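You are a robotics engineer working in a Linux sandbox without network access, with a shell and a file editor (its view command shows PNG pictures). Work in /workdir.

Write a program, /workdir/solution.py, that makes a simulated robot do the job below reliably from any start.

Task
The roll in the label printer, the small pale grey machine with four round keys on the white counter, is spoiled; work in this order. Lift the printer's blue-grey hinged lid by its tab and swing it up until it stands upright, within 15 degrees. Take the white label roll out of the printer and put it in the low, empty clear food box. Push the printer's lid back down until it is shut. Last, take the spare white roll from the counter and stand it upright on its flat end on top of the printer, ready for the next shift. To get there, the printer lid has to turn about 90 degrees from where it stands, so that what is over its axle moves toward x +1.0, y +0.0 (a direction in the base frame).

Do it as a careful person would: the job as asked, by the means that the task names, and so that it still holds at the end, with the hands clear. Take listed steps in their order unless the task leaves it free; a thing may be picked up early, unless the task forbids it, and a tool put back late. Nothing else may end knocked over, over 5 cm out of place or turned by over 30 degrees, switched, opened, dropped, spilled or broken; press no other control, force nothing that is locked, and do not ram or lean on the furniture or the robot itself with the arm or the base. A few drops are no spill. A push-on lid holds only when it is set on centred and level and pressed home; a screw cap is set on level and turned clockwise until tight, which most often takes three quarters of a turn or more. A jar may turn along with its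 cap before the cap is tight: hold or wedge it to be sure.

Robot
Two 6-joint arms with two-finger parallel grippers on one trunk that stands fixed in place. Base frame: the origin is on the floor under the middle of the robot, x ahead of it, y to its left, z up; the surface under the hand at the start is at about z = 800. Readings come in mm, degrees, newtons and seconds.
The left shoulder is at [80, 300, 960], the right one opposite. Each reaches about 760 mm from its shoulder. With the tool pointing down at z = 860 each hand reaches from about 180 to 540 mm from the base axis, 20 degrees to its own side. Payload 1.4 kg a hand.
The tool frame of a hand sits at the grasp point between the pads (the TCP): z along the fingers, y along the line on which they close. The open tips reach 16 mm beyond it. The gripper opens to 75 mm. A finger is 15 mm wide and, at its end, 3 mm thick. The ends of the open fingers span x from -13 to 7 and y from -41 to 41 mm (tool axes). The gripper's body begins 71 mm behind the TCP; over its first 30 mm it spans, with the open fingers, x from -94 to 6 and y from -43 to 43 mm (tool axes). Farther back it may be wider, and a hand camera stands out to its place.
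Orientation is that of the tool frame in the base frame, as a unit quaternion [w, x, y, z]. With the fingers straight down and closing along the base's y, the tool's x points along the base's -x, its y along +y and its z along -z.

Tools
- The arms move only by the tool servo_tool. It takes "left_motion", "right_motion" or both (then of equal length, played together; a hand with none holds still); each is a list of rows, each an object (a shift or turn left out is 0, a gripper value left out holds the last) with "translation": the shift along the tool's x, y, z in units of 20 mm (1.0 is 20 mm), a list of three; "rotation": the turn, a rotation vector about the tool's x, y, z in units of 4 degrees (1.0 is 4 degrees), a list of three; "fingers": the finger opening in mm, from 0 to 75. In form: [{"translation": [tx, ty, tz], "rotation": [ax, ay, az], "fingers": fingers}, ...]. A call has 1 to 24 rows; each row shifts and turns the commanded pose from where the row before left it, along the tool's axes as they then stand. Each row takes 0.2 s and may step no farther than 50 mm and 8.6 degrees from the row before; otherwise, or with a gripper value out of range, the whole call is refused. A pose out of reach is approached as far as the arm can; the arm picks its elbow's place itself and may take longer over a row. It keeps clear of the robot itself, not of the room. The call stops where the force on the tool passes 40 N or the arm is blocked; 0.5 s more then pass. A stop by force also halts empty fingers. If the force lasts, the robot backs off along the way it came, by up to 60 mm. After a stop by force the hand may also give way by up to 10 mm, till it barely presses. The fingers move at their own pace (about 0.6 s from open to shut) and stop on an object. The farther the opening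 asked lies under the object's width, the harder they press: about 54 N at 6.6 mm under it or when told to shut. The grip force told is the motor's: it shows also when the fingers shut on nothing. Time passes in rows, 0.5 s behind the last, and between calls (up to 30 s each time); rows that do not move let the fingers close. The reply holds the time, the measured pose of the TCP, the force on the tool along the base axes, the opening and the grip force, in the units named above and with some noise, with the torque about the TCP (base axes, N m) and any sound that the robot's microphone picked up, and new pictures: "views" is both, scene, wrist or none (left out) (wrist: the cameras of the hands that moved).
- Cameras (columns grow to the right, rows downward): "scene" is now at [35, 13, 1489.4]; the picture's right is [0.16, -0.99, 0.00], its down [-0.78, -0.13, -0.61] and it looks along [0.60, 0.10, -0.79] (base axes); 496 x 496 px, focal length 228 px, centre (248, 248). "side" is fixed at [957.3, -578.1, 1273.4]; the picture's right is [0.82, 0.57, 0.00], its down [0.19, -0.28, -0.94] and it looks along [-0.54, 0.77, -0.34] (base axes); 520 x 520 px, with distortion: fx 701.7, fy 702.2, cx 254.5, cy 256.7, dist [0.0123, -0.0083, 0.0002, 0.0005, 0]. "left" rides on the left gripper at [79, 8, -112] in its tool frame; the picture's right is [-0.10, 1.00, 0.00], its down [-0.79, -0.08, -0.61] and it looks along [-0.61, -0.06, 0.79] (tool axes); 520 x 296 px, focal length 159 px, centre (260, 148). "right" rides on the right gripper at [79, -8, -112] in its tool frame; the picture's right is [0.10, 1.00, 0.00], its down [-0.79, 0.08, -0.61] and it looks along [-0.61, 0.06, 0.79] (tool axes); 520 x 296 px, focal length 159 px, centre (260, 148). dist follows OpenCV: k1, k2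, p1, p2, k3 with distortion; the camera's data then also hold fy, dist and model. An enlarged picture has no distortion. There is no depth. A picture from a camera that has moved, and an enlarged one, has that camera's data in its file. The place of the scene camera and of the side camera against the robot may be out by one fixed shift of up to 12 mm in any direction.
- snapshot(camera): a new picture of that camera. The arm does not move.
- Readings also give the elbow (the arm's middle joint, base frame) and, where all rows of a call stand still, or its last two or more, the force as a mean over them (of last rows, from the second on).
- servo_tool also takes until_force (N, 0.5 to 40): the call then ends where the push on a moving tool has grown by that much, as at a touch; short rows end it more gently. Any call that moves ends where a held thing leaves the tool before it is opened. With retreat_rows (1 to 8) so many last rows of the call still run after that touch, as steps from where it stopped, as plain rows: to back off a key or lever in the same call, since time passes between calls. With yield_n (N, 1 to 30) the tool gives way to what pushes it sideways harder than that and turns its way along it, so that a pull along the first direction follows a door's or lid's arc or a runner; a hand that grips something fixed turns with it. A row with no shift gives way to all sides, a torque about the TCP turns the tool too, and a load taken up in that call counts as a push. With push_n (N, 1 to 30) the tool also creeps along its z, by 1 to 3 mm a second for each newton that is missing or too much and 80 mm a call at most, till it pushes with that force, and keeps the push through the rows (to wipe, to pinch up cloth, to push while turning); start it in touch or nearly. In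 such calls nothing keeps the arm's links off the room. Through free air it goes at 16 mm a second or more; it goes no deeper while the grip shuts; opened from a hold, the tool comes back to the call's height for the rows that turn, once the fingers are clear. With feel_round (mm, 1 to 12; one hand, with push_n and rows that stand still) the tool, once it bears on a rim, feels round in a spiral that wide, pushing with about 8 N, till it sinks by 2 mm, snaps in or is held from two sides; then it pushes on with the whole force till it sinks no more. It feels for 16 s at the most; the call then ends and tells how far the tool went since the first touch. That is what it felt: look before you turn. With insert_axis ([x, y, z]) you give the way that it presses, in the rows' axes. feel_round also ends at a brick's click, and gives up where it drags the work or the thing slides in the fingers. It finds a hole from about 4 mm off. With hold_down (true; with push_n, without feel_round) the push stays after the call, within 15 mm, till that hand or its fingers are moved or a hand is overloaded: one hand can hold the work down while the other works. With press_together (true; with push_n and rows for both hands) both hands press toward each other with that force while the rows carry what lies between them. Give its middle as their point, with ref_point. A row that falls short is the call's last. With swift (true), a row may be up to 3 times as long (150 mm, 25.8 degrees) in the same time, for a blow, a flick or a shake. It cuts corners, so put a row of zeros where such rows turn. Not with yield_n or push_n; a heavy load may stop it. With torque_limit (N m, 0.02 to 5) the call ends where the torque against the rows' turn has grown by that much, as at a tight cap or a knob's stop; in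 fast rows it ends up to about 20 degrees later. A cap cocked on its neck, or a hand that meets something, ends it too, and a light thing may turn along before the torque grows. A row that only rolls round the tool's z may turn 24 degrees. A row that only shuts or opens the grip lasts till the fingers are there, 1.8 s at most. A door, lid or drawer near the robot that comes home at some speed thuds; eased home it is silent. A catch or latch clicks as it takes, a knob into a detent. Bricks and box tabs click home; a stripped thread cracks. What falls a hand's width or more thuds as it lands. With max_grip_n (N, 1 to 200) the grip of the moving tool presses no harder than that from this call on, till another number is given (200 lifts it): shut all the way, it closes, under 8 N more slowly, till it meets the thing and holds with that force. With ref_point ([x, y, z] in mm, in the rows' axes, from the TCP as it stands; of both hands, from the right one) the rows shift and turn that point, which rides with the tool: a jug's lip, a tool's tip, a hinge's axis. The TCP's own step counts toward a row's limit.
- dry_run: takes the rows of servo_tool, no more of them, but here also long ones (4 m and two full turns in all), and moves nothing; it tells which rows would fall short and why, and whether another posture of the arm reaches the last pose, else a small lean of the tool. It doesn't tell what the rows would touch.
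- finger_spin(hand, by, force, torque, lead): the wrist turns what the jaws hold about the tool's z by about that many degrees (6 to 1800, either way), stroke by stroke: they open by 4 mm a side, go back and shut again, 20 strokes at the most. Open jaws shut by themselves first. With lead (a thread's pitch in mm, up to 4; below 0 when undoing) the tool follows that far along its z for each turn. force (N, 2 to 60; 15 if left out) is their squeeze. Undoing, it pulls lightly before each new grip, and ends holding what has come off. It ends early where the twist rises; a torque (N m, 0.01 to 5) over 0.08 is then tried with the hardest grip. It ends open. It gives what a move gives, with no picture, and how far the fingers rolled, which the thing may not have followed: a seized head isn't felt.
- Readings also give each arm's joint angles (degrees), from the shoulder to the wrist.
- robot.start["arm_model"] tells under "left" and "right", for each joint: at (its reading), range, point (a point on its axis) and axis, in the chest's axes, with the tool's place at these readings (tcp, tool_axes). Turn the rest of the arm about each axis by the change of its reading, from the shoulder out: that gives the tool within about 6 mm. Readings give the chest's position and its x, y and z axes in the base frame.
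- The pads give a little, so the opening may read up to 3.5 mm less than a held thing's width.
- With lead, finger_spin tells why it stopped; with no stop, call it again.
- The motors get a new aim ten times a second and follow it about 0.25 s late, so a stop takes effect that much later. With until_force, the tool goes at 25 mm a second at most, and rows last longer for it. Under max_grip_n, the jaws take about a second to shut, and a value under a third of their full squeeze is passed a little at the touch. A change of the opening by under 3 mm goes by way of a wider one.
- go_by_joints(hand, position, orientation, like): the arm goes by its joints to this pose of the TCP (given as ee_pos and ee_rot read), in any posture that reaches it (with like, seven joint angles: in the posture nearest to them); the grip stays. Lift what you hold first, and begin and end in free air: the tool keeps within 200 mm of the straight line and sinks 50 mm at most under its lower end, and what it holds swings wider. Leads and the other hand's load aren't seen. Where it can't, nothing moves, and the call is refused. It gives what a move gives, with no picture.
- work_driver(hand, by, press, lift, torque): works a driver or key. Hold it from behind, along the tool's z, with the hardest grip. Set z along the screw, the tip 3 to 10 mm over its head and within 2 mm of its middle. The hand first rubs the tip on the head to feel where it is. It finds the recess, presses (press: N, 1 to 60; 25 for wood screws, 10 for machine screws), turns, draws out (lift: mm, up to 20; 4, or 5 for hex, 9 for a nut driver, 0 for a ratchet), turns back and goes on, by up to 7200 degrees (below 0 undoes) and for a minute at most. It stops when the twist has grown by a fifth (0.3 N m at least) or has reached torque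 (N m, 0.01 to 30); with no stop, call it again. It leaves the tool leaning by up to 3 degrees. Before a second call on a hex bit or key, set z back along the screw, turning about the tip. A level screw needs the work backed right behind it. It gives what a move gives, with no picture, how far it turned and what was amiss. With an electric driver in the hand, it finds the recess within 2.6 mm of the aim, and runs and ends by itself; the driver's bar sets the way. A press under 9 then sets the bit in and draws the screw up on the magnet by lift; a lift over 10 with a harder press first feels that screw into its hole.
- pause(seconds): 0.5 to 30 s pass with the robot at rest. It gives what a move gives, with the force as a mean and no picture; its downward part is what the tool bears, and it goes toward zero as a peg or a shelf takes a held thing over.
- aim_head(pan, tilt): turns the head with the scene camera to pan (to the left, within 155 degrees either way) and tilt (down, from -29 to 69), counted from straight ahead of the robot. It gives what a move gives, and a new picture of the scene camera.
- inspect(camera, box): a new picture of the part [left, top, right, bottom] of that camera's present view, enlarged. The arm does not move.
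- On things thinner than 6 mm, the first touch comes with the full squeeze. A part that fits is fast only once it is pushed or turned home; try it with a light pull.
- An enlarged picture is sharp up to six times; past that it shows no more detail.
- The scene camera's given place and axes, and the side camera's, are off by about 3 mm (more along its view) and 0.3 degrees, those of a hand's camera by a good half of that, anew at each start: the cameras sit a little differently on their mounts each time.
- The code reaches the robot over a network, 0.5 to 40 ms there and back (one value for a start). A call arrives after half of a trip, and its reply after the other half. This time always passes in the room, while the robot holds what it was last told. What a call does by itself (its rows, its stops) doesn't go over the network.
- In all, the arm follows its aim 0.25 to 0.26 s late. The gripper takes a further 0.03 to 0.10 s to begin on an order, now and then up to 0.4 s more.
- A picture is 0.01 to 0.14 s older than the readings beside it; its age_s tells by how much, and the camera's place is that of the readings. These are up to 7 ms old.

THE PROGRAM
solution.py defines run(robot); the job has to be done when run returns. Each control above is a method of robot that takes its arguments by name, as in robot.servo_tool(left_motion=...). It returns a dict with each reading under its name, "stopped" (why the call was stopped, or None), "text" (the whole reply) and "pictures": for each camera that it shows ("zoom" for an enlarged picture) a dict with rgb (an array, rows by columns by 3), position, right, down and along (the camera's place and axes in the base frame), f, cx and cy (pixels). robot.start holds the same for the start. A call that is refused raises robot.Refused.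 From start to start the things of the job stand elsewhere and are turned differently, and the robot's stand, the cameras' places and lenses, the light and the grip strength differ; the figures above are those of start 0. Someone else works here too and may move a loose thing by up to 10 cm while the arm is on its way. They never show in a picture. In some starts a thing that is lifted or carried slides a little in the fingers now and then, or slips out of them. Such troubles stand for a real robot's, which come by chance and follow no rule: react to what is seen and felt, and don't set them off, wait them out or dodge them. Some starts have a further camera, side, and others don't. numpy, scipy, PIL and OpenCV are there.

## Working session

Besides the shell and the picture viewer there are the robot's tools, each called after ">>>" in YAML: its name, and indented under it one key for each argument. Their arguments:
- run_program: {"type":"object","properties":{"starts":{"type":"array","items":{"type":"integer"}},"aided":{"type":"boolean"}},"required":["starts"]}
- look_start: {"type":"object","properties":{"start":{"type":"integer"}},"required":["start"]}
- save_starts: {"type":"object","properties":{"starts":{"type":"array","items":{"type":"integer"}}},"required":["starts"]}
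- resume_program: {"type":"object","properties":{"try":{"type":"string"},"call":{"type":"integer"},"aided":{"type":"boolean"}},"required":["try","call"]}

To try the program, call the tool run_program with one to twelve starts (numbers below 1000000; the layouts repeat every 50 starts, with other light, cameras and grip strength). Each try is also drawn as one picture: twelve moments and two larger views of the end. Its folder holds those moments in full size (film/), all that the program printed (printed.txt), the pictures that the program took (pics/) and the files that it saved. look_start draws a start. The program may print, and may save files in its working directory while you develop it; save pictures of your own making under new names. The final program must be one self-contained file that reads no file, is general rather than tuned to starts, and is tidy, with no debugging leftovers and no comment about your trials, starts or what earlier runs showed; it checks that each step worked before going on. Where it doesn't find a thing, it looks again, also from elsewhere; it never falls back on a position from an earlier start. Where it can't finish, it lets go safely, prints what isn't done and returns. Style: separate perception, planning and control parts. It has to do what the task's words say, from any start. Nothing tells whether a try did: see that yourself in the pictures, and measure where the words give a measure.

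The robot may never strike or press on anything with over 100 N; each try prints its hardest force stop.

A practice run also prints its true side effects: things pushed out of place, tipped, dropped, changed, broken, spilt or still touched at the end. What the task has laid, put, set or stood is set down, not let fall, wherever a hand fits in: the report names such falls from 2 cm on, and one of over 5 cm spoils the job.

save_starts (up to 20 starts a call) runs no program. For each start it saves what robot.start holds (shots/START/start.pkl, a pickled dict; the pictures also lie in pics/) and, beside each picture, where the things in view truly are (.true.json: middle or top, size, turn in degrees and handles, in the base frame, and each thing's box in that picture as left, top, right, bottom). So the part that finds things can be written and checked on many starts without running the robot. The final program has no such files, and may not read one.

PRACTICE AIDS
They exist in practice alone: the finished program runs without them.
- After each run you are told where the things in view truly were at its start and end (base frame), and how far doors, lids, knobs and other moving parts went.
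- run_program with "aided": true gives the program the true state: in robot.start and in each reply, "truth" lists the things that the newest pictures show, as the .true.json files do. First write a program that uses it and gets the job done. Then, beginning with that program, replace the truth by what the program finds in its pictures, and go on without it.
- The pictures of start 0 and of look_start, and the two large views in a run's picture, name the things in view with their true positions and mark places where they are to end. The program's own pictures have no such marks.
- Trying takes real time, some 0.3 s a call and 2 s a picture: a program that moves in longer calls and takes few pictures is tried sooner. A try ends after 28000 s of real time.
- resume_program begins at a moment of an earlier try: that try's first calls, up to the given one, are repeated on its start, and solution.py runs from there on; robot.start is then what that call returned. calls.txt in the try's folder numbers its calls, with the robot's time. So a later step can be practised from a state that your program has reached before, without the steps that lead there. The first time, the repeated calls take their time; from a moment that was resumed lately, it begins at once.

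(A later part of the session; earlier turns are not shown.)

```bash
cd /workdir; ls; wc -l src/*.py; cat b.sh
```

```text
__pycache__
b.sh
dev
pics
runs
shots
solution.py
src
start0
tools
view
   253 src/00_head.py
   109 src/10_things.py
   214 src/20_see.py
   296 src/21_shapes.py
   297 src/30_plan.py
   185 src/31_rolls.py
   161 src/40_ctl.py
   610 src/50_job.py
  2125 total
#!/bin/bash
cd /workdir; cat src/*.py "$@" > solution.py; python3 -m py_compile solution.py
```

```bash
cd /workdir; cat src/50_job.py
```

```text
# ======================================================================================
# The workplace: getting about and looking
# ======================================================================================

MIDDLE = vec(510, 0, COUNTER)
TILES = [(MIDDLE + y * Y, 180) for y in (0, 320, -320)]             # centre and reach of each
PANEL_FOUND = 0.6
PANS = (0.0, 25.0, -25.0)
CALIBRATION_TURNS = ((0, 30, 0), (-30, 15, 35), (25, 45, -35))      # heading, tilt and roll of the tool
SURVEY_TURNS = ((60, 30), (0, -5), (-60, 30))


def feasible(plan):
    if plan.strain >= 1:
        raise Trouble(f"the {plan.side} arm has no room or reach for its next move")
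    return plan


class Workplace:
    """The robot, and what it knows of the things."""

    def __init__(self, robot):
        self.head = Head(robot)
        self.arms = {side: Arm(robot, side) for side in SIDES}
        self.printer = self.box = self.chart = None
        self.lid = 0.0
        self.rolls = {}                     # where the "old" and the "spare" roll lie, unless they are held

    def other(self, arm):
        return next(other for other in self.arms.values() if other is not arm)

    def nearest_first(self, *points):
        return sorted(self.arms.values(), key=lambda arm: max(np.linalg.norm(p - arm_foot(arm.side)) for p in points))

    def loose_things(self, without=None):
        return (box_solids(self.box) if self.box else []) + [
            roll_solid(roll) for name, roll in self.rolls.items() if name != without and not in_bay(self.printer, roll.p)]

    def neighbours(self, without=None):
        return self.loose_things(without) + ([Clutter(self.chart, 25)] if self.chart else [])

    def around(self):
        """What is in the way, apart from the printer and the arms."""
        return ROOM + self.neighbours()

    def things(self, without=None, printer=None):
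        """What is in the way, apart from the arms."""
        printer = printer or self.printer
        return ROOM + self.neighbours(without) + (printer_solids(printer) + lid_solids(printer, self.lid) if printer else [])

    def obstacles(self, arm):
        return self.things() + arm_solids(self.other(arm).model, self.other(arm).aim)

    # ---- Getting about ----

    def travel(self, arm, goal):
        held = arm.hold.roll if arm.hold else None
        plan = plan_transit(arm.model, arm.aim, goal, arm.width(), self.obstacles(arm), held)
        arm.trim = np.zeros(3)
        if plan.strain >= 1 and arm.aim.p[2] < PANEL_HEIGHT + 100:
            arm.move([arm.aim.shifted(50 * Z)], NEAR_STEP)
            plan = plan_transit(arm.model, arm.aim, goal, arm.width(), self.obstacles(arm), held)
        arm.move(feasible(plan).legs[1] + [goal], CARRY_STEP if held else FREE_STEP)

    def park(self, arm):
        arm.leave()
        pose = waiting_pose(arm.side, self.chart) if arm.hold else parking_pose(arm.side)
        if arm.aim.gap(pose)[0] > 40:
            self.travel(arm, pose)

    def view_from(self, arm, target, axes):
        self.travel(arm, feasible(plan_look(arm.model, target, axes, self.obstacles(arm))).legs[0][0])

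    # ---- Searching, mostly with the head ----

    def fit_printer(self, guess):
        view = self.head.look(guess.carry(block_corners((-75, -115, -20), (190, 115, 110))))
        return view, fit_panel(view, guess, (8, 8, 6, 0.3, 0.3, 4))

    def search_printer(self):
        return self.fit_printer(search_panel(self.head.look(region(MIDDLE, 330)), (330, 720, -300, 300)))

    def find_printer(self):
        """Find the printer and its lid. The panel's known height corrects the scene camera's."""
        for pan, guess in [(0.0, self.printer)] * bool(self.printer) + [(pan, None) for pan in PANS]:
            self.head.aim(pan)
            view, fit = self.fit_printer(guess) if guess else self.search_printer()
            if fit.support > PANEL_FOUND:
                self.lid = lid_angle(view, levelled(fit.pose))[0]
                rise = (PANEL_HEIGHT - fit.pose.p[2]) * Z
                self.head.correction, self.printer = self.head.correction.shifted(rise), levelled(fit.pose).shifted(rise)
                return
        raise Trouble("the printer is not to be seen")

    def confirm_printer(self):
        """A last look before touching it. The arm may hide the printer, but it must not show elsewhere."""
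        self.head.aim(0.0)
        fit = self.fit_printer(self.printer)[1]
        if fit.support < PANEL_FOUND / 2:
            fit = self.search_printer()[1]
        if fit.support > PANEL_FOUND and not same_place(fit.pose, self.printer, 0):
            raise Trouble("the printer is not where it was")

    def look_for(self, see, places, with_hands):
        """The best match that see(view, centre, reach) makes in ever more views of the places."""
        def by_head(pan, centre, reach):
            self.head.aim(pan)
            return self.head.look(region(centre, reach + 35))

        def by_hand(tilt, centre, reach):
            arm = self.nearest_first(centre)[0]
            self.view_from(arm, centre + reach / 2 * Z, tool_axes(bearing(centre - arm_foot(arm.side)), tilt))
            view = arm.look(region(centre, reach + 35))
            self.park(arm)
            return view

        best = Match(None, 0.0)
        for look, angle in [(by_head, pan) for pan in PANS] + [(by_hand, 10.0)] * with_hands:
            for centre, reach in places:
                best = max([best] + see(look(angle, centre, reach), centre, reach), key=lambda match: match.score)
                if best.score > SURE:
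                    break
            if best.score > LIKELY:
                return best.pose
        return None

    def in_the_open(self, eye, points, clearance):
        """Which points are clear of the printer and not hidden behind it."""
        body, plate = printer_bulk(self.printer, -5), lid_solids(self.printer, self.lid)[0]
        rays = points[:, :, None] + np.arange(0, 240, 10) * unit(eye - points)[:, :, None]
        return ((body.distance(points.T) > clearance) & (body.distance(rays).min(-1) > -10)
                & (plate.distance(rays).min(-1) > 4))

    def see_box(self, view, centre, reach):
        return find_box(view, centre, reach, lambda boxes: self.in_the_open(view.camera.p, boxes.p + 50 * Z, 36))

    def find_box(self):
        places = ([(self.box.p, 110)] if self.box else []) + [TILES[1], TILES[0], TILES[2]]
        box = self.look_for(self.see_box, places, with_hands=not any(arm.hold for arm in self.arms.values()))
        if box is None:
            raise Trouble("the food box is not to be seen")
        self.box = on_counter(box)

    def may_be(self, name, eye, rolls):
        """Which of these poses the roll may have: borne by something, in sight, and not the other roll."""
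        top = over_printer(self.printer, rolls.p, end=BAY_FRONT if self.lid > 10 else HINGE[0])
        possible = np.where(rolls.p[:, 2] > PANEL_HEIGHT, top, self.in_the_open(eye, rolls.p, 20))
        if name == "spare":
            return possible & ~over_box(self.box, rolls.p)
        near_spare = np.linalg.norm(rolls.p - self.rolls["spare"].p, axis=1)
        return possible & (over_box(self.box, rolls.p) | (near_spare > np.where(abs(rolls.R[:, 2, 2]) > 0.9, 115, 48)))

    def find_roll(self, name, first):
        """Look for a roll at some likely places, then wherever it can have come to rest."""
        def see(view, centre, reach):
            if in_bay(self.printer, centre):
                return find_roll_in_bay(view, self.printer)
            return find_rolls(view, centre, reach, lambda rolls: self.may_be(name, view.camera.p, rolls))

        self.rolls.pop(name, None)
        inside = [(self.printer.at(CRADLE.p), 60), (self.box.p + BOX_FLOOR * Z, 70)] if name == "old" else []
        roll = self.look_for(see, first + inside + TILES + [(self.printer.at(PRINTER_MIDDLE) + 3 * Z, 130)], True)
        if roll is None:
            raise Trouble(f"the {name} roll is not to be seen")
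        self.rolls[name] = roll

    def draw_chart(self):
        known = [self.printer.carry(PRINTER_CORNERS), lid_frame(self.printer, self.lid).carry(LID_CORNERS),
                 self.box.carry(BOX_CORNERS)] + [roll.carry(1.1 * ROLL_POINTS) for roll in self.rolls.values()]
        self.head.aim(0.0)
        self.chart = Chart(self.head.look(region(MIDDLE, 450)), known)

    # ---- Looking with a hand, which tells where things are relative to that hand ----

    def sight_printer(self, arm, axes):
        """The printer as the arm finds it from a posture with nearly these tool axes."""
        self.view_from(arm, self.printer.p, axes)
        spread = [(14, 14, 10, 3, 3, 3), (7, 7, 6, 2, 2, 2), (5, 5, 4, 1, 1, 1)][min(len(arm.model.sightings), 2)]
        fit = fit_panel(arm.look(self.printer.carry(block_corners((-85, -115, 0), (85, 115, 0)))), self.printer, spread)
        if fit.support < PANEL_FOUND or fit.pose.gap(self.printer)[0] > 3.5 * spread[0]:
            raise Trouble(f"the {arm.side} hand doesn't see the printer where it was")
        in_tool = arm.pose().inverse() * fit.pose
        arm.learn(in_tool, self.printer, fit.covariance)
        return levelled(arm.pose() * in_tool)

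    def calibrate(self, arm):
        arm.model.sightings.clear()
        heading, sign = bearing(self.printer.p - arm_foot(arm.side)), SIDES[arm.side]
        for turned, tilt, roll in CALIBRATION_TURNS:
            self.sight_printer(arm, tool_axes(heading + sign * turned, tilt, sign * roll))
        self.park(arm)

    def sight_roll(self, arm, roll):
        """The roll as the arm finds it, or None."""
        match = fit_roll(arm.look(region(foot_of(roll), 70)), roll, (6, 6, 2, 0, 0, 3))
        return match.pose if match.score > EXPECTED else None

    def cords_around(self, roll):
        """Points of dark things around a standing roll. A hand looks from three sides if the head sees any."""
        tangle = Tangle(roll, roll_solid(roll), printer_bulk(self.printer, 4)._replace(rounding=3))
        space, arm = region(foot_of(roll), 90, 90), self.nearest_first(roll.p)[0]
        self.head.aim(0.0)
        tangle.carve(self.head.look(space))
        if len(tangle.spots(votes=1, within=28)) > 5:
            for turned, tilt in SURVEY_TURNS:
                self.view_from(arm, roll.p, tool_axes(bearing(roll.p - arm_foot(arm.side)) + turned, tilt))
                tangle.carve(arm.look(space))
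            self.park(arm)
        return tangle.spots(votes=2)

    def sight_box(self, arm):
        """The best match of the box that the arm makes past the roll that it holds."""
        view = self.look_past_roll(arm, region(self.box.p, 150))
        return max([fit_box(view, self.box)] + self.see_box(view, self.box.p, 110), key=lambda match: match.score)

    def look_past_roll(self, arm, points=np.zeros((0, 3))):
        """See how the held roll lies in the fingers. Returns a view of some points with that roll masked."""
        view = arm.look(np.concatenate([points, (arm.pose() * arm.hold.roll).carry(1.9 * ROLL_POINTS)]))
        match = fit_held_roll(view, arm.pose(), arm.hold.roll)
        if match.score > KNOWN:
            arm.hold = arm.hold._replace(roll=match.pose)
        view.hide((arm.pose() * arm.hold.roll).carry(1.15 * ROLL_POINTS))
        return view


# ======================================================================================
# The job
# ======================================================================================

TAB_GRIP, DRAG_GRIP, ROLL_GRIP = 12.0, 45.0, 40.0       # newtons
STAYS_UP, SHUT = 84.0, 2.5                              # angles of the lid
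EASY, HARD = 0.55, 0.85                                 # strains of plans
NEAR_HOME, IN_PLACE = 25.0, 45.0                        # how far the printer may be from where it stood

Pick = namedtuple("Pick", "arm planner plan hold opening")


class Job(Workplace):
    def __init__(self, robot):
        super().__init__(robot)
        self.home = None                    # where the printer stood, if it had to be drawn near
        self.last_place = None              # where the roll in work last rested
        self.daring = HARD                  # the strain up to which that roll is taken straight to its spot

    def plans(self, planner, *more):
        """The arm with the cheaper plan for the printer, and that plan."""
        plan = cheapest(planner(arm.model, self.printer, *more) for arm in self.arms.values())
        return self.arms[plan.side], plan

    def attempt(self, action):
        try:
            action()
        except Trouble as trouble:
            print(f"Looking again: {trouble}.")
        self.stand_back()

    def achieve(self, action, done, tries=4):
        """Act and then look, until it is done."""
        for _ in range(tries):
            self.attempt(action)
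            if done():
                return
        raise Trouble("several tries have failed")

    def stand_back(self):
        """Let go safely and park both arms."""
        for arm in sorted(self.arms.values(), key=lambda arm: not (arm.hold or arm.way_out)):
            try:
                self.free(arm)
            except Trouble as trouble:
                print(f"Backing off: {trouble}.")
                self.free(arm)

    def free(self, arm):
        if arm.hold and arm.holds(arm.hold.width):
            arm.leave()
            self.put_aside(arm)
        arm.hold = None
        if arm.opening == 0:
            arm.relax()
            arm.set_fingers(OPEN)
        self.park(arm)
        arm.set_fingers(OPEN)

    def let_go(self):
        """The last resort: lower a held roll until it touches something, open the hand and raise it."""
        for arm in self.arms.values():
            if arm.hold:
                arm.follow([arm.aim.shifted((COUNTER - foot_of(arm.aim * arm.hold.roll)[2]) * Z)], FINE_STEP, until_force=8)
            if arm.opening == 0:
                arm.set_fingers(OPEN)
            if arm.aim.p[2] < PANEL_HEIGHT + 100:
                arm.follow([arm.aim.shifted(100 * Z)], NEAR_STEP)

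    def prepare(self):
        """Survey the counter and calibrate the arms."""
        def calibrate():
            for arm in self.arms.values():
                self.calibrate(arm)

        def is_calibrated():
            landmark = self.printer
            self.find_printer()
            return landmark.gap(self.printer)[0] < 3 and all(
                len(arm.model.sightings) == len(CALIBRATION_TURNS) for arm in self.arms.values())

        for arm in self.arms.values():
            arm.move([arm.aim.shifted(110 * Z)])
        self.stand_back()
        self.find_printer()
        self.find_box()
        self.find_roll("spare", [TILES[2]])
        self.draw_chart()
        self.achieve(calibrate, is_calibrated)

    # ---- The printer's place ----

    def bay_strain(self):
        around = self.around() + printer_solids(self.printer) + lid_solids(self.printer, UPRIGHT)
        return min(plan_pick(END_GRIP, arm.model, self.printer * CRADLE, around)[0].strain for arm in self.arms.values())

    def draw_printer_near(self):
        """Slide the printer a little where neither arm reaches into its bay."""
        def draw():
            self.drag_printer(slid(self.printer, *self.plans(plan_slide, self.neighbours())[1].values[:3]))

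        for enough in np.linspace(EASY, HARD, 3):
            if self.bay_strain() < enough:
                return
            self.home = self.home or self.printer
            self.attempt(draw)
            self.find_printer()

    def put_printer_back(self):
        def is_home():
            self.find_printer()
            return self.displacement() < IN_PLACE

        try:
            if self.home and self.displacement() > NEAR_HOME:
                self.achieve(lambda: self.drag_printer(self.home), is_home, tries=3)
        except Trouble:
            print(f"The printer stays {self.displacement():.0f} mm from where it stood.")
        if self.lid > SHUT:
            self.shut_lid()

    def displacement(self):
        return np.linalg.norm(self.printer.at(PRINTER_MIDDLE) - self.home.at(PRINTER_MIDDLE))

    def drag_printer(self, goal):
        arm, plan = self.plans(plan_drag, goal, self.around())
        printer = self.sight_printer(arm, plan.legs[1][0].R)
        approach, drag = feasible(plan_drag(arm.model, printer, goal, self.around())).legs
        self.pinch_tab(arm, approach + drag[:1], DRAG_GRIP)
        arm.haul(drag[1:])
        arm.relax()
        self.printer = goal.shifted((arm.aim.p - drag[-1].p) * vec(1, 1, 0))
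        self.release_tab(arm)

    # ---- The lid ----

    def pinch_tab(self, arm, way, force):
        self.travel(arm, way[0])
        self.confirm_printer()
        arm.enter(way)
        arm.grip(force, 2 * TAB_HALF_WIDTH)
        arm.way_out = []

    def release_tab(self, arm):
        arm.way_out = [arm.aim.shifted(50 * unit(Z - 0.6 * arm.aim.R[:, 2]))]
        arm.set_fingers(OPEN)
        arm.leave()

    def open_lid(self):
        def stands():
            self.find_printer()
            return self.lid >= STAYS_UP

        self.achieve(lambda: self.lift_lid() if self.lid < 45 else self.swing_lid(UPRIGHT + 2), stands)

    def lift_lid(self):
        """Swing the lid up by its tab. Where that arm's reach ends early, the other takes over."""
        arm, plan = self.plans(plan_lift, self.around())
        helper, helper_sees = self.other(arm), None
        if plan.values[3] < UPRIGHT - 3:
            relay = self.plan_relay(helper, self.printer, plan)
            if relay.strain < HARD:
                helper_sees = self.sight_printer(helper, relay.legs[1][0].R)
                self.park(helper)
        plan = feasible(plan_lift(arm.model, self.sight_printer(arm, plan.legs[1][0].R), self.around()))
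        relay = helper_sees and self.plan_relay(helper, helper_sees, plan)
        approach, swing = plan.legs
        self.pinch_tab(arm, approach + swing[:1], TAB_GRIP)
        arm.trim = np.zeros(3)
        arm.move(swing[1:], NEAR_STEP)
        arm.settle()
        self.lid = plan.values[3] - 2
        if relay and relay.strain < 1:
            self.enter_cage(helper, relay)
            self.release_tab(arm)
            self.park(arm)
            self.swing_cage(helper, relay, UPRIGHT)
        else:
            self.release_tab(arm)

    def plan_relay(self, helper, printer, lift):
        lifter = arm_solids(self.other(helper).model, lift.legs[1][-1])
        return plan_cage(helper.model, printer, lift.values[3] - 2, UPRIGHT, self.around(), lifter)

    def enter_cage(self, arm, plan):
        arm.set_fingers(plan.values[0])
        self.travel(arm, plan.legs[0][0])
        self.confirm_printer()
        arm.settle()
        arm.enter(plan.legs[0])

    def swing_cage(self, arm, plan, goal):
        arm.move(plan.legs[1][1:], NEAR_STEP)
        arm.settle(tries=1)
        arm.way_out, self.lid = plan.legs[2][-2::-1], goal
        arm.leave()

    def swing_lid(self, goal):
        arm, plan = self.plans(plan_cage, self.lid, goal, self.around())
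        printer = self.sight_printer(arm, plan.legs[1][0].R)
        plan = feasible(plan_cage(arm.model, printer, self.lid, goal, self.around()))
        self.enter_cage(arm, plan)
        self.swing_cage(arm, plan, goal)

    def shut_lid(self):
        def shut():
            if self.lid > 15:
                self.swing_lid(5.0)
            self.press_lid()

        def is_shut():
            self.find_printer()
            return self.lid <= SHUT

        self.achieve(shut, is_shut)

    def press_lid(self):
        arm = self.nearest_first(self.printer.at(HINGE))[0]
        way = feasible(plan_press(arm.model, self.printer, self.around())).legs[0]
        self.park(self.other(arm))
        arm.set_fingers(1.0)
        self.travel(arm, way[0])
        self.confirm_printer()
        arm.enter(way + [way[-1].shifted(-(PRESS_GAP + 10) * Z)], touch=True)
        arm.leave()

    # ---- The rolls ----

    def planners_for(self, roll, spot):
        """The ways in which a roll may be taken, as functions that plan them."""
        if in_bay(self.printer, roll.p):
            grips = [END_GRIP] if same_place(roll, self.printer * CRADLE, 2) else [NARROW_GRIP, SKEWED_GRIP]
            return [partial(plan_pick, grip) for grip in grips]
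        if not is_upright(roll):
            return [partial(plan_pick, END_GRIP)] * (not spot.upright) + [partial(plan_pick, SIDE_GRIP)]
        cords = [] if over_printer(self.printer, roll.p) else self.cords_around(roll)
        return [partial(plan_disentangle, cords) if len(cords) else partial(plan_pick, SIDE_GRIP)]

    def choose_pick(self, name, planners, spot):
        """The easiest way to take a roll to a spot."""
        roll, picks = self.rolls[name], []
        for arm in self.nearest_first(roll.p, spot.frame.p):
            for planner in planners:
                picks.append(Pick(arm, planner, *planner(arm.model, roll, self.things(name), spot)))
                if picks[-1].plan.strain < EASY and picks[-1].plan.cost < 2:
                    return picks[-1]
        return min(picks, key=lambda pick: pick.plan.cost)

    def free_spot(self, sides, roll):
        things = self.loose_things() + printer_solids(self.printer)
        return spot_on_counter(self.chart, things, sides, roll.p, is_upright(roll))

    def carry_roll(self, name, spot, put):
        """Take a roll to a spot, or else to a place on the counter from where the next try can."""
        roll = self.rolls[name]
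        planners = self.planners_for(roll, spot)
        pick = self.choose_pick(name, planners, spot)
        if pick.plan.strain >= self.daring:
            self.draw_chart()
            aside = self.free_spot(SIDES, roll)
            easier = self.choose_pick(name, planners + [partial(plan_pick, END_GRIP)] * (not is_upright(roll)), aside)
            if easier.plan.strain < pick.plan.strain:
                pick, spot, put = easier, aside, self.put_aside
        self.daring = max(EASY, self.daring - 0.15)
        feasible(pick.plan)
        way, hold = self.approach_bay(name, pick, spot) if in_bay(self.printer, roll.p) else self.approach_roll(name, pick)
        arm = pick.arm
        arm.set_fingers(pick.opening)
        arm.enter(way)
        arm.grip(ROLL_GRIP, hold.width)
        arm.hold, self.last_place = squared(hold), foot_of(self.rolls.pop(name))
        arm.leave()
        put(arm)

    def approach_bay(self, name, pick, spot):
        """Bring the hand over the roll in the printer. Returns the way down and the hold."""
        printer = self.sight_printer(pick.arm, pick.plan.legs[0][-1].R)
        roll = printer * self.printer.inverse() * self.rolls[name]
        plan, hold, _ = pick.planner(pick.arm.model, roll, self.things(name, printer), spot, pick.plan.values)
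        self.travel(pick.arm, feasible(plan).legs[0][0])
        self.confirm_printer()
        return plan.legs[0], hold

    def approach_roll(self, name, pick):
        """Bring the hand over a loose roll and see that it is still there. Returns the way down and the hold."""
        roll, way = self.rolls[name], pick.plan.legs[0]
        self.travel(pick.arm, way[0])
        seen = self.sight_roll(pick.arm, roll)
        if seen is None:
            self.park(pick.arm)
            self.find_roll(name, [(foot_of(roll), 110)])
            if not same_place(self.rolls[name], roll, 2):
                raise Trouble(f"the {name} roll is not where it was")
            self.travel(pick.arm, way[0])
        return [pose.shifted(((seen or roll).p - roll.p) * vec(1, 1, 0)) for pose in way], pick.hold

    def way_down(self, arm, spot):
        if not arm.holds(arm.hold.width):
            raise Trouble("the roll has slipped out")
        return feasible(plan_place(arm.model, spot, arm.hold, self.things())).legs[1]

    def set_down(self, arm, spot):
        way = self.way_down(arm, spot)
        self.travel(arm, way[0])
        self.last_place = foot_of(way[-1] * arm.hold.roll)
        arm.enter(way[:-1] + [way[-1].shifted(-3 * Z)], touch=True)
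        arm.set_fingers(arm.hold.width + 14)
        arm.hold = None
        arm.leave()

    def put_aside(self, arm):
        """Set the held roll on the counter, if possible where both arms reach it."""
        shared, own = (self.free_spot(sides, arm.aim * arm.hold.roll) for sides in (SIDES, [arm.side]))
        self.set_down(arm, shared if plan_place(arm.model, shared, arm.hold, self.things()).strain < 1 else own)
        self.daring = 1.0

    def put_in_box(self, arm, upright):
        """Look at the box from above it. Where the hand isn't sure of it, the head looks too."""
        for _ in range(4):
            expected = self.box
            self.travel(arm, self.way_down(arm, spot_in_box(expected, upright))[0])
            seen = self.sight_box(arm)
            is_near = seen.score > KNOWN and seen.pose.gap(expected)[0] < 18
            if seen.score > LIKELY and is_near or seen.score > SURE:
                self.box, is_there = on_counter(seen.pose), is_near
            else:
                self.park(arm)
                self.find_box()
                is_there = same_place(self.box, expected, 0)
            if is_there:
                self.box = on_counter(seen.pose) if is_near else self.box
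                return self.set_down(arm, spot_in_box(self.box, upright))
        raise Trouble("the box does not stay in its place")

    def put_on_lid(self, arm):
        self.travel(arm, self.way_down(arm, spot_on_lid(self.printer))[0])
        self.look_past_roll(arm)
        self.confirm_printer()
        self.set_down(arm, spot_on_lid(self.printer))

    def find_again(self, name):
        self.find_printer()
        self.find_box()
        self.find_roll(name, [(self.last_place, 70)])
        self.last_place = foot_of(self.rolls[name])
        return self.rolls[name]

    def discard_old_roll(self):
        def carry():
            upright = is_upright(self.rolls["old"])
            self.carry_roll("old", spot_in_box(self.box, upright), lambda arm: self.put_in_box(arm, upright))

        def is_in_box():
            roll = self.find_again("old")
            return over_box(self.box, roll.p)

        self.find_box()
        self.rolls["old"] = self.printer * CRADLE
        self.last_place = foot_of(self.rolls["old"])
        self.achieve(carry, is_in_box, tries=8)

    def stand_spare_roll(self):
        def stands_on_lid():
            roll = self.find_again("spare")
            return is_upright(roll) and over_printer(self.printer, roll.p, start=BAY_START + 10)

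        self.last_place, self.daring = foot_of(self.rolls["spare"]), HARD
        self.find_again("spare")
        self.achieve(lambda: self.carry_roll("spare", spot_on_lid(self.printer), self.put_on_lid), stands_on_lid, tries=8)


def run(robot):
    job = Job(robot)
    steps = [("finding the things", job.prepare), ("bringing the bay within reach", job.draw_printer_near),
             ("opening the lid", job.open_lid), ("putting the old roll in the box", job.discard_old_roll),
             ("shutting the lid", job.shut_lid), ("leaving the printer in its place", job.put_printer_back),
             ("standing the spare roll on the printer", job.stand_spare_roll)]
    for k, (_, step) in enumerate(steps):
        try:
            step()
        except (Trouble, robot.Refused) as trouble:
            print(f"Stopped: {trouble}. Not done: {'; '.join(name for name, _ in steps[k:])}.")
            job.let_go()
            return
    print("Done.")
```

```bash
cd /workdir; cat src/31_rolls.py
```

```text
# ---- The rolls ----

# The roll's frame in the tool, its width there, how poor the hold is, and how near to none at all.
Hold = namedtuple("Hold", "roll width poorness strain")
# A kind of hold as a function of some values, the bounds of these, and the opening to approach with.
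Grip = namedtuple("Grip", "hold bounds opening")
# A place for a roll: a frame on the surface, how far off it the roll may be, whether it is to stand,
# and from how high it is lowered.
Spot = namedtuple("Spot", "frame slack upright height")


def end_grip(depth, forward, skew, twist):
    """A roll held by its flat ends."""
    roll = Pose(points_of(forward, 0, depth), about(X, skew) @ about(Z, twist) @ facing(Y, Z))
    poorness = (depth / 38) ** 4 + (forward / 25) ** 2 + (skew / 18) ** 2 + (twist / 18) ** 2
    overlap = FINGER_TIP - depth + ROLL_RADIUS * np.cos(np.radians(skew)) - ROLL_LENGTH / 2 * abs(roll.R[..., 2, 2])
    return Hold(roll, ROLL_LENGTH, poorness, lack(overlap - 6.5, 6))


def side_grip(lean, along, ahead=0.0):
    """A roll held across its diameter, with its axis leaning away from the fingers."""
    axes = about(Y, lean)
    roll = Pose(vec(-3, 0, 0) + apply(axes, points_of(-ahead, 0, along)), facing(axes[..., 2], Z))
    poorness = ((along - 8 * axes[..., 2, 2]) / 30) ** 2 + ((lean - 38) / 110) ** 2 + (ahead / 7) ** 2
    return Hold(roll, 2 * ROLL_RADIUS, poorness, lack(ROLL_LENGTH / 2 - abs(along), 5))


def squared(hold):
    """The pads square up a roll that they take by its ends."""
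    return hold._replace(roll=Pose(hold.roll.p, facing(Y, Z))) if hold.width == ROLL_LENGTH else hold


END_GRIP = Grip(end_grip, [(2, 29), (-8, 8), (-12, 12), (-12, 12)], OPEN)
SIDE_GRIP = Grip(side_grip, [(10, 170), (-16, 16)], OPEN)
SKEWED_GRIP = Grip(end_grip, [(2, 29), (-8, 8), (-30, 30), (-20, 20)], OPEN)
NARROW_GRIP = Grip(side_grip, [(10, 170), (-26, 26), (-4, 4)], 2 * ROLL_RADIUS + 10)
WAY_BOUNDS = [(-1, 1), (-120, 120), (0, 1.5)]


def way_to(side, roll, hold, length, flip, spin, slant):
    """A straight way down to the pose in which the tool has this hold of the roll."""
    outward = unit((roll.p - arm_foot(side)) * vec(1, 1, 0))
    axis = roll.R[..., 2] * np.where(flip > 0, 1, -1)[..., None]
    tool = Pose(roll.p, facing(axis, outward - Z) @ about(Z, spin)) * hold.roll.inverse()
    return drawn_back(tool, length * unit(Z - slant[..., None] * tool.R[..., 2]))


def oddness(flip, spin, slant):
    return (spin / 200) ** 2 + (slant / 3) ** 2


def pick_leg(side, roll, hold, opening, around, *way):
    clearance = min(7, (opening - 2 * ROLL_RADIUS) / 2)
    return Leg(way_to(side, roll, hold, 80, *way), opening, around + [roll_solid(roll, clearance)])


def place_bounds(spot):
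    return [(-spot.slack[0], spot.slack[0]), (-spot.slack[1], spot.slack[1]), (-90, 90)] + WAY_BOUNDS


def place_legs(side, spot, hold, around, x, y, heading, *way):
    """The way down with the roll, the same way up with open fingers, and a penalty."""
    roll = spot.frame * resting_rolls(x, y, 0, None if spot.upright else heading)
    down = way_to(side, roll, hold, spot.height, *way)
    legs = [Leg(down.shifted(10 * Z), hold.width, around, hold.roll), Leg(down, hold.width + 14, around)]
    return legs, 0.3 * ((x / spot.slack[0]) ** 2 + (y / spot.slack[1]) ** 2) + oddness(*way)


def brinkward(way):
    """A penalty for a way up toward the counter's edge, over which a roll that slips would fall."""
    return (np.maximum(way.p[:, -1:, 0] - way.p[:, :1, 0], 0) / 100) ** 2


def plan_pick(grip, model, roll, around, spot=None, guess=None):
    """A hold of the roll with which it can also be set down at the spot.
    Returns the plan, the hold and the fingers' opening on the way."""
    count = len(grip.bounds)

    def propose(*values):
        hold, way = grip.hold(*values[:count]), values[count:count + 3]
        down = pick_leg(model.side, roll, hold, grip.opening, around, *way)
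        legs, penalty = place_legs(model.side, spot, hold, around, *values[count + 3:]) if spot else ([], 0)
        return [down] + legs, [hold.strain], hold.poorness + oddness(*way) + brinkward(down.poses) + penalty

    plan = search(model, propose, grip.bounds + WAY_BOUNDS + (place_bounds(spot) if spot else []), guess)
    return plan, grip.hold(*plan.values[:count]), grip.opening


def hand_gap(tool, points, inner, outer):
    """How far points are from the hand, whose fingers sweep between two openings; negative inside it."""
    x, y, z = np.moveaxis(tool.inverse().carry(points), -1, 0)
    outline = np.max([x - 6.5, z - 15, 0.67 * (z - 14) - 0.74 * (x + 7)], 0)
    fingers = np.max([outline, inner / 2 - abs(y), abs(y) - outer / 2 - 3 - 0.3 * np.maximum(-z - 5, 0)], 0)
    return np.minimum(fingers, np.max([z + 56, abs(y) - 55, abs(x + 45) - 52], 0)).min(-1)


def plan_disentangle(spots, model, roll, around, spot):
    """As plan_pick, for a standing roll with a cord around it. The way leads sideways first, then up.
    The cord bends, so brushing it is a lesser evil than catching it in the fingers."""
    sideways, upward = vec(65, 65, 65, 48, 34, 22, 11, 0)[:, None], vec(70, 35, 0, 0, 0, 0, 0, 0)[:, None]

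    def propose(lean, along, ahead, spin, heading, rise, *place):
        hold = side_grip(lean, along, ahead)
        tool = way_to(model.side, roll, hold, 0, -1 + 0 * spin, spin, 0 * spin).pick((slice(None), [0]))
        out = (about(Z, bearing(-tool.R[..., 2]) + heading) @ about(-Y, rise))[..., 0]
        way = holding(tool.p + sideways * out + upward * Z, tool.R)
        gaps = [(1.0, hand_gap(tool, spots, -OPEN, OPEN)), (0.4, hand_gap(way, spots, OPEN, OPEN)),
                (0.4, hand_gap(way, spots, hold.width, hold.width)),
                (0.6, roll_solid(way * hold.roll).distance(spots.T).min(-1))]
        touching = sum(weight * (lack(gap, 9) ** 2).max(-1, keepdims=True) for weight, gap in gaps)
        legs, penalty = place_legs(model.side, spot, hold, around, *place)
        odd = (spin / 300) ** 2 + (heading / 200) ** 2 + ((rise - 80) / 200) ** 2 + brinkward(way)
        return [Leg(way, OPEN, around + [roll_solid(roll, 7)])] + legs, [], penalty + hold.poorness + touching + odd

    bounds = [(2, 70), (-16, 24), (-6, 6), (-150, 150), (-180, 180), (8, 90)]
    plan = search(model, propose, bounds + place_bounds(spot))
    return plan, side_grip(*plan.values[:3]), OPEN


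def plan_place(model, spot, hold, around):
    """The last leg is the way down."""
    def propose(*values):
        legs, penalty = place_legs(model.side, spot, hold, around, *values)
        return legs, [], penalty

    return search(model, propose, place_bounds(spot))


def spot_in_box(box, upright):
    return Spot(box.shifted(BOX_FLOOR * Z), (40, 10), upright, 110)


def spot_on_lid(printer):
    behind_tab = TAB_X + TAB_HALF_THICK + ROLL_RADIUS + 14
    return Spot(lid_frame(printer, 0.0) * standing(behind_tab, 0, LID_TOP), (8, 40), True, 65)


def spot_on_counter(chart, things, sides, near, upright):
    """A bare place on the counter, within easy reach of all of these arms and not far from a point."""
    points = points_of(chart.x, chart.y, COUNTER + 45).reshape(-1, 3)
    room = np.min([chart.room.ravel()] + [solid.distance(points.T) for solid in things], 0)
    far = np.max([np.linalg.norm((points - arm_foot(side))[:, :2], axis=1) for side in sides], 0)
    costs = np.maximum(abs(far - 380), 50) + 8 * np.maximum(65 - room, 0) + 0.15 * np.linalg.norm(points - near, axis=1)
    return Spot(standing(*points[np.argmin(costs), :2], COUNTER), (8, 8), upright, 65)


# ---- Sliding the printer, where its bay is out of reach ----

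FOOTPRINT = np.array([(x, y, -45) for x in np.linspace(OUTLET_FRONT + 15, HINGE[0], 8)
                      for y in np.linspace(-HALF_WIDTH, HALF_WIDTH, 6)])


def slid(printer, distance, heading, turned):
    middle = printer.at(PRINTER_MIDDLE) + distance[..., None] * about(Z, heading)[..., 0]
    return holding(middle, printer.R @ about(Z, turned), PRINTER_MIDDLE)


def plan_slide(model, printer, neighbours):
    """The least slide of the printer that lets this arm take the roll. The first values are for slid."""
    def propose(distance, heading, turned, *values):
        moved, hold = slid(printer, distance, heading, turned), end_grip(*values[:4])
        around = ROOM + printer_solids(moved) + lid_solids(moved, UPRIGHT)
        footprint = np.swapaxes(moved.carry(FOOTPRINT), -1, -2)
        crowding = [lack(solid.distance(footprint).min(-1), 20) for solid in neighbours]
        leg = pick_leg(model.side, moved * CRADLE, hold, OPEN, around, *values[4:])
        return [leg], crowding + [hold.strain], hold.poorness + (distance / 90) ** 2 + (turned / 25) ** 2

    return search(model, propose, [(0, 70), (100, 260), (-15, 15)] + END_GRIP.bounds + WAY_BOUNDS)


def plan_drag(model, printer, goal, around):
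    """Pinch the tab of the shut lid and take the printer along. Legs: approach, drag."""
    stations = stack([printer.toward(goal, share) for share in np.linspace(0, 1, 4)])

    def propose(tilt):
        drag = holding(stations.at(HINGE + TAB_PINCH), stations.R @ tool_axes(0.0, tilt), TAB_IN_TOOL)
        first = drag.pick((slice(None), [0]))
        approach = drawn_back(first, -45 * first.R[..., 2], (1.0, 0.5, 0.2))
        legs = [Leg(approach, OPEN, around + printer_solids(printer) + lid_solids(printer, 0.0, 5)),
                Leg(drag, 2 * TAB_HALF_WIDTH, around + printer_solids(stations))]
        return legs, [], ((tilt - 30) / 80) ** 2

    return search(model, propose, [(5, 58)])
```

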